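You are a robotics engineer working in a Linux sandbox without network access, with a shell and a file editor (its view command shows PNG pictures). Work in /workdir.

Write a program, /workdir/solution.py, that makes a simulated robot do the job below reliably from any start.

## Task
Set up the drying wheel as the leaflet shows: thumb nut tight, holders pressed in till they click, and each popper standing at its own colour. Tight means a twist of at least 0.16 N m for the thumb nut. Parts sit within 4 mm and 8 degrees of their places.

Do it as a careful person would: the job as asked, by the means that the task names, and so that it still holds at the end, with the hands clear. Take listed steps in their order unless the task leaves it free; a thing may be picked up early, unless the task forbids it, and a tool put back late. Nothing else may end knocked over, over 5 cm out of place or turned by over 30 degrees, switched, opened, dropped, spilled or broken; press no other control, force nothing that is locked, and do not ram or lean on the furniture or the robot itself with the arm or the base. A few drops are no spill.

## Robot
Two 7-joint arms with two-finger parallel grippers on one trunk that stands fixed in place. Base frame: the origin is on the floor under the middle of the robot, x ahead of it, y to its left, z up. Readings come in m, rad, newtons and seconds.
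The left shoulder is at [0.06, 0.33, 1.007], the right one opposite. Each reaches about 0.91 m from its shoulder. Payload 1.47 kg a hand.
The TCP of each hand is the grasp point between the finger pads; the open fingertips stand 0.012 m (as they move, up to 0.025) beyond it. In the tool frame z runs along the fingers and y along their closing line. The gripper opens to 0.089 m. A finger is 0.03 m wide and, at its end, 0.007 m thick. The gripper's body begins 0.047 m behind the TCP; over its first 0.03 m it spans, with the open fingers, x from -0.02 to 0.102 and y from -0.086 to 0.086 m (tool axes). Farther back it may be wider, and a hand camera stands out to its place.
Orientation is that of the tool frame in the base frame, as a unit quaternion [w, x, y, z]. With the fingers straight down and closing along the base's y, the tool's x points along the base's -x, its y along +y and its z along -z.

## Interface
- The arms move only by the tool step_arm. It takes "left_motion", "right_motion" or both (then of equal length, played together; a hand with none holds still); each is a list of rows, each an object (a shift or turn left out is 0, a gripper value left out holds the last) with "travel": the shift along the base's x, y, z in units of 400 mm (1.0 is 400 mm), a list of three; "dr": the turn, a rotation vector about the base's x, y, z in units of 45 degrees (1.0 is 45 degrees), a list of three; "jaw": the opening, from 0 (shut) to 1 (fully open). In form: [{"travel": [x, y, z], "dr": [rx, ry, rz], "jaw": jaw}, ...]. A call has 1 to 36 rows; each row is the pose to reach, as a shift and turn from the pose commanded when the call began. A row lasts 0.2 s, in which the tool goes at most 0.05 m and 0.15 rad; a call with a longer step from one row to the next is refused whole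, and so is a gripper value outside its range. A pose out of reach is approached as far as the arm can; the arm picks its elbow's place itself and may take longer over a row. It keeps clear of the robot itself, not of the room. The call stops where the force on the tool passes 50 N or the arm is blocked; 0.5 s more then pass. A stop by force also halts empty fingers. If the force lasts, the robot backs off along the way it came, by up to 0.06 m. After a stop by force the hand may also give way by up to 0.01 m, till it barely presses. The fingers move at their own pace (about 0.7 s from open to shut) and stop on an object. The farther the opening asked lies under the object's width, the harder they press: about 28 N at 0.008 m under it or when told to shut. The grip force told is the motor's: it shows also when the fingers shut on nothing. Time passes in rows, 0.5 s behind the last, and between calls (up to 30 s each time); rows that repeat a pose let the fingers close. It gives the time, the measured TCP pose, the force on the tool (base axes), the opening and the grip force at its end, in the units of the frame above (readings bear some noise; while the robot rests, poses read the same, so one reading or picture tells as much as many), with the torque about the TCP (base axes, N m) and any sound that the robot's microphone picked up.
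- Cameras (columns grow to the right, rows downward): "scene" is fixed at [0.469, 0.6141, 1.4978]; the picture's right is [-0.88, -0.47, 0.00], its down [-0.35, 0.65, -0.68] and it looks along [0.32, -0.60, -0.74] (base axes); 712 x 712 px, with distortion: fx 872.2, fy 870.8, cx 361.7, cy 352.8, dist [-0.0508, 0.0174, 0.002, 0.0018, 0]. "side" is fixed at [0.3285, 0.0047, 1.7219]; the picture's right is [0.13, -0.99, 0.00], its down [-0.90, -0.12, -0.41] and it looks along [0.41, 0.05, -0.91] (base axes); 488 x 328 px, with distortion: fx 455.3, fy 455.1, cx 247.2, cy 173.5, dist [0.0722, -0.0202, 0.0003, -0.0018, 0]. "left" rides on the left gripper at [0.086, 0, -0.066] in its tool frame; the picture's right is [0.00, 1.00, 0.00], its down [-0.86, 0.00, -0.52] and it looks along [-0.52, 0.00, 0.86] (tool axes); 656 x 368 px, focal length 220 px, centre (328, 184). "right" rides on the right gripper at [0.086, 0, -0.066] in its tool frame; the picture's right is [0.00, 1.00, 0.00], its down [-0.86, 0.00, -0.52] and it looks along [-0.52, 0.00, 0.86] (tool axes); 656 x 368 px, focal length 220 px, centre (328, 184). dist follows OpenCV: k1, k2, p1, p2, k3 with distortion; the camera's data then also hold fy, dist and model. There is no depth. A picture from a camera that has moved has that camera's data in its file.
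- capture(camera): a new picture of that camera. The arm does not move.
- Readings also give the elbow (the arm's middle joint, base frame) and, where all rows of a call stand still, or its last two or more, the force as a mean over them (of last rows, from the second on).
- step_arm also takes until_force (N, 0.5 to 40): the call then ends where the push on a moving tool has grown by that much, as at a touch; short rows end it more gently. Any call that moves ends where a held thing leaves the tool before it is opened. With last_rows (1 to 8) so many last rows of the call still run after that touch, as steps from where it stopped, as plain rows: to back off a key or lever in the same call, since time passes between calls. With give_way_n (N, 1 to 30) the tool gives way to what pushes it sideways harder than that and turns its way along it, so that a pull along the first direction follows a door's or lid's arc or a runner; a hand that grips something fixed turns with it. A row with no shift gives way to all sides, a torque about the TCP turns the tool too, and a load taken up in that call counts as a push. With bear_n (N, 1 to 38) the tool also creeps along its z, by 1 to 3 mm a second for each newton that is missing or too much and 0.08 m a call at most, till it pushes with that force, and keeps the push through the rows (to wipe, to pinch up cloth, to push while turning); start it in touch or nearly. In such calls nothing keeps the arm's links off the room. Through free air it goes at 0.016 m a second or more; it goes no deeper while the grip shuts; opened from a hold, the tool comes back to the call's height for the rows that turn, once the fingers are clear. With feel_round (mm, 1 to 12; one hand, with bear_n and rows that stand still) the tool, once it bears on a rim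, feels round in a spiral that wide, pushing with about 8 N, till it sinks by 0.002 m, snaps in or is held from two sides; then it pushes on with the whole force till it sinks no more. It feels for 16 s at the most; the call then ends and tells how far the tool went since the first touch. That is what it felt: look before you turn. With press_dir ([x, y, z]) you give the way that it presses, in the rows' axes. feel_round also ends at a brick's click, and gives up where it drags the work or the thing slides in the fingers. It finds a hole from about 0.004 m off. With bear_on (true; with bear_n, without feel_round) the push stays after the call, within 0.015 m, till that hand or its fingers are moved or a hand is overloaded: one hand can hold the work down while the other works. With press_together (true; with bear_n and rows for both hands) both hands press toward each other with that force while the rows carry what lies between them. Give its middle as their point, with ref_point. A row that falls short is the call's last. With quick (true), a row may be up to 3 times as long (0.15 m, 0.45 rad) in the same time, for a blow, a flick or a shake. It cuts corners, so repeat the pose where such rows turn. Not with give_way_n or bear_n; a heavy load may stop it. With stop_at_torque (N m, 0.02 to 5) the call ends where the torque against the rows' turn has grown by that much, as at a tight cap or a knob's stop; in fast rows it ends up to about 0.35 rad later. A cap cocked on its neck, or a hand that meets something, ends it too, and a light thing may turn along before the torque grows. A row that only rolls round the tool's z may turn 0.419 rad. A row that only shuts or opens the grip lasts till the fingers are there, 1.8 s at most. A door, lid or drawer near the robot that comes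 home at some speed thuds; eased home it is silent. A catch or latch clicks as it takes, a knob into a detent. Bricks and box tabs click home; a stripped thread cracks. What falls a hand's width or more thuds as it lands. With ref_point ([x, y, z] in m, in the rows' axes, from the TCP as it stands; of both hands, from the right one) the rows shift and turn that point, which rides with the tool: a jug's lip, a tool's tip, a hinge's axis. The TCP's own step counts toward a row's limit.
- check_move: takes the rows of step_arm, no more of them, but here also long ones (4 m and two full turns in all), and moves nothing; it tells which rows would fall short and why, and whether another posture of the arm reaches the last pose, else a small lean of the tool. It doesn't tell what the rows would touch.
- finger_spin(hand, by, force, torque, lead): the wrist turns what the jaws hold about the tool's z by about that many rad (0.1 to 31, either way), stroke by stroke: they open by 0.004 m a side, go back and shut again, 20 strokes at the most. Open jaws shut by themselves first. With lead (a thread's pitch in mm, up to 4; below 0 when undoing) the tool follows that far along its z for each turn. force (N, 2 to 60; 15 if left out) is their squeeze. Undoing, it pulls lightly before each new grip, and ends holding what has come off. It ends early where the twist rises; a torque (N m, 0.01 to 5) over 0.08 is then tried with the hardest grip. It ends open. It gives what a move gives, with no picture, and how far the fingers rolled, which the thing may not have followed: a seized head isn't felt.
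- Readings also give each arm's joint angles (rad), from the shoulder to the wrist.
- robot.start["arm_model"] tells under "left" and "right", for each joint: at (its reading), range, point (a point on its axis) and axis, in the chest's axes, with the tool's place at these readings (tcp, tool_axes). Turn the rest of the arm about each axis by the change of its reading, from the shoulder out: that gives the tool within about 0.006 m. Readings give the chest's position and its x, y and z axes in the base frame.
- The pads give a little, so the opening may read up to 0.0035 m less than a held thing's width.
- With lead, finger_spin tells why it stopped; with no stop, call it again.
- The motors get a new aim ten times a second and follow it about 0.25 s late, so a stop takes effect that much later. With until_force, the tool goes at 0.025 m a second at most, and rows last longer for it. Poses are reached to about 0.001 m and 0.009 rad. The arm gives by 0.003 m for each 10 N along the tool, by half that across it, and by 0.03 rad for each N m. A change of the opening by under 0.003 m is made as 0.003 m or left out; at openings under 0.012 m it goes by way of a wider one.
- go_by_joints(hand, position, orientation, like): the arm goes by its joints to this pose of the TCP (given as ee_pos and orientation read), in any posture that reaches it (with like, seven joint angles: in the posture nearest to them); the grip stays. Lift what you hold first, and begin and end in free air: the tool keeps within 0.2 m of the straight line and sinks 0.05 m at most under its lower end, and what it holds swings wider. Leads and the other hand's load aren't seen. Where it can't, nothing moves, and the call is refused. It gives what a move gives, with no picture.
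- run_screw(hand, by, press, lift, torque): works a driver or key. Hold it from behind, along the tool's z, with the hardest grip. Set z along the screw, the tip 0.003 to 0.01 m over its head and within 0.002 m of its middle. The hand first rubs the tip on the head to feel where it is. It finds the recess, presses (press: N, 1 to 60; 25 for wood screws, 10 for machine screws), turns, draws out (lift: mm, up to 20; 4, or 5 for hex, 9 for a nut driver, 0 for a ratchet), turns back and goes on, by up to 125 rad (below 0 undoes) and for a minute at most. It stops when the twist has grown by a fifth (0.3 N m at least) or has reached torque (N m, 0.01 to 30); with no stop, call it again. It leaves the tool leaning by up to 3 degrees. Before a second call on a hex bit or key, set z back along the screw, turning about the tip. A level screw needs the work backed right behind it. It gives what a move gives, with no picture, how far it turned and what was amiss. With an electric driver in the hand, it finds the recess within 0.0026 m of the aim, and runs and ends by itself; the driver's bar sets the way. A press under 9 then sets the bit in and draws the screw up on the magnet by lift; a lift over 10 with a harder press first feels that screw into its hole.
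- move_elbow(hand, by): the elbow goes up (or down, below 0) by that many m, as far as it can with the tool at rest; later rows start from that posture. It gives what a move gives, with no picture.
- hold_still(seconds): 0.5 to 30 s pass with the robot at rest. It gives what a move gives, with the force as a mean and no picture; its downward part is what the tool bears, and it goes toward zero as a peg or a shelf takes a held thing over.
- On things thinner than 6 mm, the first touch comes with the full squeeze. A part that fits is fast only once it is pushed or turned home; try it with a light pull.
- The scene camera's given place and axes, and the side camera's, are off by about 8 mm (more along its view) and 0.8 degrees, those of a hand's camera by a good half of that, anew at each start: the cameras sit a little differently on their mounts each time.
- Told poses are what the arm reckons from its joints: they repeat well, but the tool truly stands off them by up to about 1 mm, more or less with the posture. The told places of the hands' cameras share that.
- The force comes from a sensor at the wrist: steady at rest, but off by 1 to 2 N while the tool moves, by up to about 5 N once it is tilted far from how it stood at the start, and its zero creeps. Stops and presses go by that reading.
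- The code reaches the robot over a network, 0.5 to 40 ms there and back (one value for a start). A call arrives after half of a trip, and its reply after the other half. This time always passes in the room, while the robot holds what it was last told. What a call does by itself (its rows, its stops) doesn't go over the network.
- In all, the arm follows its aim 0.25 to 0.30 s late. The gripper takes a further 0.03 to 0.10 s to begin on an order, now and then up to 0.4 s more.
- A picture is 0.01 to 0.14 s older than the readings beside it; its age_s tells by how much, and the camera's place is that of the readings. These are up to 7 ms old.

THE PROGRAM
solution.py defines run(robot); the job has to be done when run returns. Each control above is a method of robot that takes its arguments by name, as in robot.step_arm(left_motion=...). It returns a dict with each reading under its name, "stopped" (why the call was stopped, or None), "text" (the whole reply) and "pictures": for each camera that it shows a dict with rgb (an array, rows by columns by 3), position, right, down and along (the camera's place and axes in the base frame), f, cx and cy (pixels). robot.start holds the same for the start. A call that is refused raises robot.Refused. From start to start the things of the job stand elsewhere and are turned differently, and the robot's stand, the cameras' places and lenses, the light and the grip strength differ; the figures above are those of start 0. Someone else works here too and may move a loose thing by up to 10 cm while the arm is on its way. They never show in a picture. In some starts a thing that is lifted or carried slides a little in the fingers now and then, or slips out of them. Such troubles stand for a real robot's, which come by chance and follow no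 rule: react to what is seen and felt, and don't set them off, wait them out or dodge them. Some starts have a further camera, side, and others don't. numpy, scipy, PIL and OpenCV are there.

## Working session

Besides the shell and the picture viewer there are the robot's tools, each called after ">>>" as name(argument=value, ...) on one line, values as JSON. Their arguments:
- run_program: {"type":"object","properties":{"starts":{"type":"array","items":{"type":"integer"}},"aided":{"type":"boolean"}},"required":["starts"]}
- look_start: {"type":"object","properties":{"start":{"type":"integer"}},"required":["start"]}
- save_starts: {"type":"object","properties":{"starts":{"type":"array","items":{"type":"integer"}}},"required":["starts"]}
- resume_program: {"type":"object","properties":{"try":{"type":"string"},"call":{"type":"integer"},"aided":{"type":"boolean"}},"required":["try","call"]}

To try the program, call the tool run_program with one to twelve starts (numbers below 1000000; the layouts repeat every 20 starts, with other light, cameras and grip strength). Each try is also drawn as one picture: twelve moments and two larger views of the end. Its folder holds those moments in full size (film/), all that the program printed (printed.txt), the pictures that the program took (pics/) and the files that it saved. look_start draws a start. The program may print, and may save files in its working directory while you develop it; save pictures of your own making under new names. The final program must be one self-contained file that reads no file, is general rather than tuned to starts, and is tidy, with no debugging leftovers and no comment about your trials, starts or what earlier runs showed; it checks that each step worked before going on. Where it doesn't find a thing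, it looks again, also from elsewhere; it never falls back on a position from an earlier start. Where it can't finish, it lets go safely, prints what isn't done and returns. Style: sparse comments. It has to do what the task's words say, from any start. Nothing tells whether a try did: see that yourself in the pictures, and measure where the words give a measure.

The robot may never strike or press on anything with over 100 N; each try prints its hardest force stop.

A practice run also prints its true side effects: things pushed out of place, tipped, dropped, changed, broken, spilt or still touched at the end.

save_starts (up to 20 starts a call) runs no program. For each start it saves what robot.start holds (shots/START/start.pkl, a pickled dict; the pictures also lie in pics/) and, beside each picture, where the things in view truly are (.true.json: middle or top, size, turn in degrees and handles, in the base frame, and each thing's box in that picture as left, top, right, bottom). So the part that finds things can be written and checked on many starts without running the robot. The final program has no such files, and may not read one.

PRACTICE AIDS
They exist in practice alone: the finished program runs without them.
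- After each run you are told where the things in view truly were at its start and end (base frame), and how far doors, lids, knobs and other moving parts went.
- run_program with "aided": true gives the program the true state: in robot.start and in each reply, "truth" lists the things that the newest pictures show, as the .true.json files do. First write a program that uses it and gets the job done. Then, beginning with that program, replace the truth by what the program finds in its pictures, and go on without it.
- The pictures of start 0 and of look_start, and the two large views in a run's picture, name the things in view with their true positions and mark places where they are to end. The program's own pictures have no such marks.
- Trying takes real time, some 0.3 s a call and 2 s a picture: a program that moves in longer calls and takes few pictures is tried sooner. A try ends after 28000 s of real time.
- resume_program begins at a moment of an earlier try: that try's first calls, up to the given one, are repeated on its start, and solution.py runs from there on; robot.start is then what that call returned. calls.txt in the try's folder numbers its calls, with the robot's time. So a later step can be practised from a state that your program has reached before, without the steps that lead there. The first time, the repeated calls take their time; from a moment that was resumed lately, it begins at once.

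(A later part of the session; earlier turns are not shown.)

>>> run_program(starts=[26,27,28,29,30,31])

```text
start 26: the program ran to its end; ended at 959 s after 567 calls; force stops 0; side effects: none; picture: runs/038_start26/film.png
truly, at the start (base frame, m): turner motor middle [0.676, 0.025, 0.801], turned -90.0 degrees; drying wheel middle [0.756, -0.155, 0.761], turned -150.0 degrees; clamp collar middle [0.596, -0.11, 0.753], turned -90.0 degrees; popper middle [0.741, 0.215, 0.806], turned 60.0 degrees; popper middle [0.811, 0.27, 0.806], turned 85.0 degrees; popper middle [0.741, 0.16, 0.806], turned 110.0 degrees; popper middle [0.811, 0.16, 0.806], turned 60.0 degrees; popper middle [0.811, 0.215, 0.806], turned 85.0 degrees; popper middle [0.741, 0.27, 0.806], turned 110.0 degrees; thumb nut middle [0.596, -0.185, 0.757], turned -90.0 degrees; lure holder middle [0.656, 0.27, 0.768], turned -90.0 degrees; lure holder middle [0.656, 0.215, 0.768], turned -90.0 degrees; lure holder middle [0.656, 0.16, 0.768], turned -90.0 degrees; lure holder middle [0.586, 0.27, 0.768], turned -90.0 degrees; lure holder middle [0.586, 0.215, 0.768], turned -90.0 degrees; lure holder middle [0.586, 0.16, 0.768], turned -90.0 degrees
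truly, at the end (base frame, m): turner motor middle [0.676, 0.025, 0.801], turned -90.0 degrees; drying wheel middle [0.676, 0.025, 0.823], turned -91.0 degrees; clamp collar middle [0.676, 0.025, 0.839], turned -119.0 degrees; popper middle [0.674, -0.04, 0.879], turned -12.0 degrees; popper middle [0.731, -0.009, 0.879], turned 93.0 degrees; popper middle [0.733, 0.056, 0.879], turned 152.0 degrees; popper middle [0.677, 0.09, 0.879], turned 33.0 degrees; popper middle [0.62, 0.058, 0.879], turned 68.0 degrees; popper middle [0.619, -0.007, 0.879], turned 64.0 degrees; thumb nut middle [0.676, 0.025, 0.851], turned -65.0 degrees; lure holder middle [0.62, 0.058, 0.826], turned -51.0 degrees; lure holder middle [0.674, -0.04, 0.826], turned -87.0 degrees; lure holder middle [0.677, 0.09, 0.826], turned -85.0 degrees; lure holder middle [0.619, -0.007, 0.826], turned -55.0 degrees; lure holder middle [0.733, 0.056, 0.826], turned -69.0 degrees; lure holder middle [0.731, -0.009, 0.826], turned -121.0 degrees
Done.

start 27: the program ran to its end; ended at 898 s after 524 calls; force stops 0; side effects: none; picture: runs/038_start27/film.png
truly, at the start (base frame, m): turner motor middle [0.676, 0.025, 0.801], turned -90.0 degrees; drying wheel middle [0.756, -0.155, 0.761], turned -150.0 degrees; clamp collar middle [0.596, -0.11, 0.753], turned -90.0 degrees; popper middle [0.741, 0.215, 0.806], turned 60.0 degrees; popper middle [0.811, 0.27, 0.806], turned 85.0 degrees; popper middle [0.741, 0.16, 0.806], turned 110.0 degrees; popper middle [0.811, 0.16, 0.806], turned 60.0 degrees; popper middle [0.811, 0.215, 0.806], turned 85.0 degrees; popper middle [0.741, 0.27, 0.806], turned 110.0 degrees; thumb nut middle [0.596, -0.185, 0.757], turned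 -90.0 degrees; lure holder middle [0.656, 0.27, 0.768], turned -90.0 degrees; lure holder middle [0.656, 0.215, 0.768], turned -90.0 degrees; lure holder middle [0.656, 0.16, 0.768], turned -90.0 degrees; lure holder middle [0.586, 0.27, 0.768], turned -90.0 degrees; lure holder middle [0.586, 0.215, 0.768], turned -90.0 degrees; lure holder middle [0.586, 0.16, 0.768], turned -90.0 degrees
truly, at the end (base frame, m): turner motor middle [0.676, 0.025, 0.801], turned -90.0 degrees; drying wheel middle [0.676, 0.025, 0.823], turned -89.0 degrees; clamp collar middle [0.676, 0.025, 0.839], turned -119.0 degrees; popper middle [0.677, -0.04, 0.879], turned -11.0 degrees; popper middle [0.733, -0.006, 0.879], turned 94.0 degrees; popper middle [0.732, 0.058, 0.879], turned 155.0 degrees; popper middle [0.675, 0.09, 0.879], turned 34.0 degrees; popper middle [0.619, 0.057, 0.879], turned 72.0 degrees; popper middle [0.621, -0.008, 0.879], turned 72.0 degrees; thumb nut middle [0.676, 0.025, 0.851], turned -65.0 degrees; lure holder middle [0.619, 0.057, 0.826], turned -48.0 degrees; lure holder middle [0.677, -0.04, 0.826], turned -85.0 degrees; lure holder middle [0.675, 0.09, 0.826], turned -81.0 degrees; lure holder middle [0.62, -0.008, 0.826], turned -50.0 degrees; lure holder middle [0.733, -0.006, 0.826], turned -110.0 degrees; lure holder middle [0.732, 0.059, 0.826], turned -81.0 degrees
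Done.

start 28: the program ran to its end; ended at 1085 s after 635 calls; force stops 0; side effects: none; picture: runs/038_start28/film.png
truly, at the start (base frame, m): turner motor middle [0.676, 0.025, 0.801], turned -90.0 degrees; drying wheel middle [0.756, -0.155, 0.761], turned -150.0 degrees; clamp collar middle [0.596, -0.11, 0.753], turned -90.0 degrees; popper middle [0.741, 0.215, 0.806], turned 60.0 degrees; popper middle [0.811, 0.27, 0.806], turned 85.0 degrees; popper middle [0.741, 0.16, 0.806], turned 110.0 degrees; popper middle [0.811, 0.16, 0.806], turned 60.0 degrees; popper middle [0.811, 0.215, 0.806], turned 85.0 degrees; popper middle [0.741, 0.27, 0.806], turned 110.0 degrees; thumb nut middle [0.596, -0.185, 0.757], turned -90.0 degrees; lure holder middle [0.656, 0.27, 0.768], turned -90.0 degrees; lure holder middle [0.656, 0.215, 0.768], turned -90.0 degrees; lure holder middle [0.656, 0.16, 0.768], turned -90.0 degrees; lure holder middle [0.586, 0.27, 0.768], turned -90.0 degrees; lure holder middle [0.586, 0.215, 0.768], turned -90.0 degrees; lure holder middle [0.586, 0.16, 0.768], turned -90.0 degrees
truly, at the end (base frame, m): turner motor middle [0.676, 0.025, 0.801], turned -90.0 degrees; drying wheel middle [0.676, 0.025, 0.823], turned -90.0 degrees; clamp collar middle [0.676, 0.025, 0.839], turned -118.0 degrees; popper middle [0.676, -0.04, 0.879], turned -22.0 degrees; popper middle [0.733, -0.008, 0.879], turned 72.0 degrees; popper middle [0.733, 0.057, 0.879], turned 151.0 degrees; popper middle [0.676, 0.089, 0.879], turned 31.0 degrees; popper middle [0.62, 0.058, 0.879], turned 68.0 degrees; popper middle [0.62, -0.007, 0.879], turned 85.0 degrees; thumb nut middle [0.676, 0.025, 0.851], turned -68.0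 degrees; lure holder middle [0.62, 0.058, 0.826], turned -52.0 degrees; lure holder middle [0.676, -0.04, 0.826], turned -81.0 degrees; lure holder middle [0.733, -0.008, 0.826], turned -71.0 degrees; lure holder middle [0.62, -0.007, 0.826], turned -58.0 degrees; lure holder middle [0.677, 0.09, 0.826], turned -98.0 degrees; lure holder middle [0.733, 0.057, 0.826], turned -75.0 degrees
!!! Trouble: the holder slipped out of the fingers call 246
!!! Trouble: the holder slipped out of the fingers call 267
Done.

start 29: the program ran to its end; ended at 1036 s after 612 calls; force stops 0; side effects: none; picture: runs/038_start29/film.png
truly, at the start (base frame, m): turner motor middle [0.676, 0.025, 0.801], turned -90.0 degrees; drying wheel middle [0.756, -0.155, 0.761], turned -150.0 degrees; clamp collar middle [0.596, -0.11, 0.753], turned -90.0 degrees; popper middle [0.741, 0.215, 0.806], turned 60.0 degrees; popper middle [0.811, 0.27, 0.806], turned 85.0 degrees; popper middle [0.741, 0.16, 0.806], turned 110.0 degrees; popper middle [0.811, 0.16, 0.806], turned 60.0 degrees; popper middle [0.811, 0.215, 0.806], turned 85.0 degrees; popper middle [0.741, 0.27, 0.806], turned 110.0 degrees; thumb nut middle [0.596, -0.185, 0.757], turned -90.0 degrees; lure holder middle [0.656, 0.27, 0.768], turned -90.0 degrees; lure holder middle [0.656, 0.215, 0.768], turned -90.0 degrees; lure holder middle [0.656, 0.16, 0.768], turned -90.0 degrees; lure holder middle [0.586, 0.27, 0.768], turned -90.0 degrees; lure holder middle [0.586, 0.215, 0.768], turned -90.0 degrees; lure holder middle [0.586, 0.16, 0.768], turned -90.0 degrees
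truly, at the end (base frame, m): turner motor middle [0.676, 0.025, 0.801], turned -90.0 degrees; drying wheel middle [0.676, 0.025, 0.823], turned -90.0 degrees; clamp collar middle [0.676, 0.025, 0.839], turned -116.0 degrees; popper middle [0.676, -0.04, 0.879], turned 61.0 degrees; popper middle [0.732, -0.008, 0.879], turned 73.0 degrees; popper middle [0.733, 0.058, 0.879], turned 147.0 degrees; popper middle [0.676, 0.091, 0.879], turned 32.0 degrees; popper middle [0.62, 0.058, 0.879], turned 68.0 degrees; popper middle [0.62, -0.007, 0.879], turned 84.0 degrees; thumb nut middle [0.676, 0.025, 0.851], turned -65.0 degrees; lure holder middle [0.676, -0.04, 0.826], turned -66.0 degrees; lure holder middle [0.676, 0.09, 0.826], turned -78.0 degrees; lure holder middle [0.62, 0.058, 0.826], turned 160.0 degrees; lure holder middle [0.62, -0.007, 0.826], turned -57.0 degrees; lure holder middle [0.733, 0.058, 0.826], turned -67.0 degrees; lure holder middle [0.732, -0.007, 0.826], turned -119.0 degrees
!!! Trouble: the popper slipped out of the fingers call 426
Done.

start 30: the program ran to its end; ended at 971 s after 599 calls; force stops 0; side effects: none; picture: runs/038_start30/film.png
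truly, at the start (base frame, m): turner motor middle [0.67, 0.027, 0.801], turned -92.0 degrees; drying wheel middle [0.745, -0.155, 0.761], turned -152.0 degrees; clamp collar middle [0.587, -0.105, 0.753], turned -92.0 degrees; popper middle [0.741, 0.216, 0.806], turned 58.0 degrees; popper middle [0.812, 0.269, 0.806], turned 83.0 degrees; popper middle [0.739, 0.161, 0.806], turned 108.0 degrees; popper middle [0.809, 0.159, 0.806], turned 58.0 degrees; popper middle [0.811, 0.214, 0.806], turned 83.0 degrees; popper middle [0.742, 0.27, 0.806], turned 108.0 degrees; thumb nut middle [0.584, -0.18, 0.757], turned -92.0 degrees; lure holder middle [0.657, 0.273, 0.768], turned -92.0 degrees; lure holder middle [0.656, 0.218, 0.768], turned -92.0 degrees; lure holder middle [0.654, 0.163, 0.768], turned -92.0 degrees; lure holder middle [0.587, 0.275, 0.768], turned -92.0 degrees; lure holder middle [0.586, 0.22, 0.768], turned -92.0 degrees; lure holder middle [0.584, 0.165, 0.768], turned -92.0 degrees
truly, at the end (base frame, m): turner motor middle [0.671, 0.027, 0.801], turned -92.0 degrees; drying wheel middle [0.67, 0.028, 0.823], turned -90.0 degrees; clamp collar middle [0.67, 0.028, 0.839], turned -116.0 degrees; popper middle [0.671, -0.037, 0.879], turned -13.0 degrees; popper middle [0.727, -0.004, 0.879], turned 94.0 degrees; popper middle [0.726, 0.061, 0.879], turned 150.0 degrees; popper middle [0.67, 0.093, 0.879], turned 32.0 degrees; popper middle [0.614, 0.06, 0.879], turned 67.0 degrees; popper middle [0.614, -0.005, 0.879], turned 63.0 degrees; thumb nut middle [0.671, 0.027, 0.851], turned -68.0 degrees; lure holder middle [0.614, 0.06, 0.826], turned -50.0 degrees; lure holder middle [0.671, -0.037, 0.826], turned -83.0 degrees; lure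 holder middle [0.67, 0.093, 0.826], turned -84.0 degrees; lure holder middle [0.614, -0.005, 0.826], turned -56.0 degrees; lure holder middle [0.726, 0.061, 0.826], turned -89.0 degrees; lure holder middle [0.727, -0.004, 0.826], turned -120.0 degrees
Done.

start 31: the program ran to its end; ended at 979 s after 585 calls; force stops 1, the hardest at 50 N; side effects: none; picture: runs/038_start31/film.png
truly, at the start (base frame, m): turner motor middle [0.676, 0.025, 0.801], turned -90.0 degrees; drying wheel middle [0.756, -0.155, 0.761], turned -150.0 degrees; clamp collar middle [0.596, -0.11, 0.753], turned -90.0 degrees; popper middle [0.741, 0.215, 0.806], turned 60.0 degrees; popper middle [0.811, 0.27, 0.806], turned 85.0 degrees; popper middle [0.741, 0.16, 0.806], turned 110.0 degrees; popper middle [0.811, 0.16, 0.806], turned 60.0 degrees; popper middle [0.811, 0.215, 0.806], turned 85.0 degrees; popper middle [0.741, 0.27, 0.806], turned 110.0 degrees; thumb nut middle [0.596, -0.185, 0.757], turned -90.0 degrees; lure holder middle [0.656, 0.27, 0.768], turned -90.0 degrees; lure holder middle [0.656, 0.215, 0.768], turned -90.0 degrees; lure holder middle [0.656, 0.16, 0.768], turned -90.0 degrees; lure holder middle [0.586, 0.27, 0.768], turned -90.0 degrees; lure holder middle [0.586, 0.215, 0.768], turned -90.0 degrees; lure holder middle [0.586, 0.16, 0.768], turned -90.0 degrees
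truly, at the end (base frame, m): turner motor middle [0.677, 0.025, 0.801], turned -90.0 degrees; drying wheel middle [0.676, 0.025, 0.823], turned -89.0 degrees; clamp collar middle [0.676, 0.026, 0.839], turned -112.0 degrees; popper middle [0.677, -0.04, 0.879], turned -11.0 degrees; popper middle [0.733, -0.006, 0.879], turned 96.0 degrees; popper middle [0.733, 0.059, 0.879], turned 154.0 degrees; popper middle [0.675, 0.09, 0.879], turned 34.0 degrees; popper middle [0.62, 0.057, 0.879], turned 70.0 degrees; popper middle [0.621, -0.008, 0.879], turned 64.0 degrees; thumb nut middle [0.677, 0.025, 0.851], turned -65.0 degrees; lure holder middle [0.62, 0.057, 0.826], turned -49.0 degrees; lure holder middle [0.677, -0.04, 0.826], turned -77.0 degrees; lure holder middle [0.675, 0.09, 0.826], turned -82.0 degrees; lure holder middle [0.621, -0.008, 0.826], turned -53.0 degrees; lure holder middle [0.732, 0.059, 0.826], turned -74.0 degrees; lure holder middle [0.733, -0.006, 0.826], turned -118.0 degrees
Done.
```

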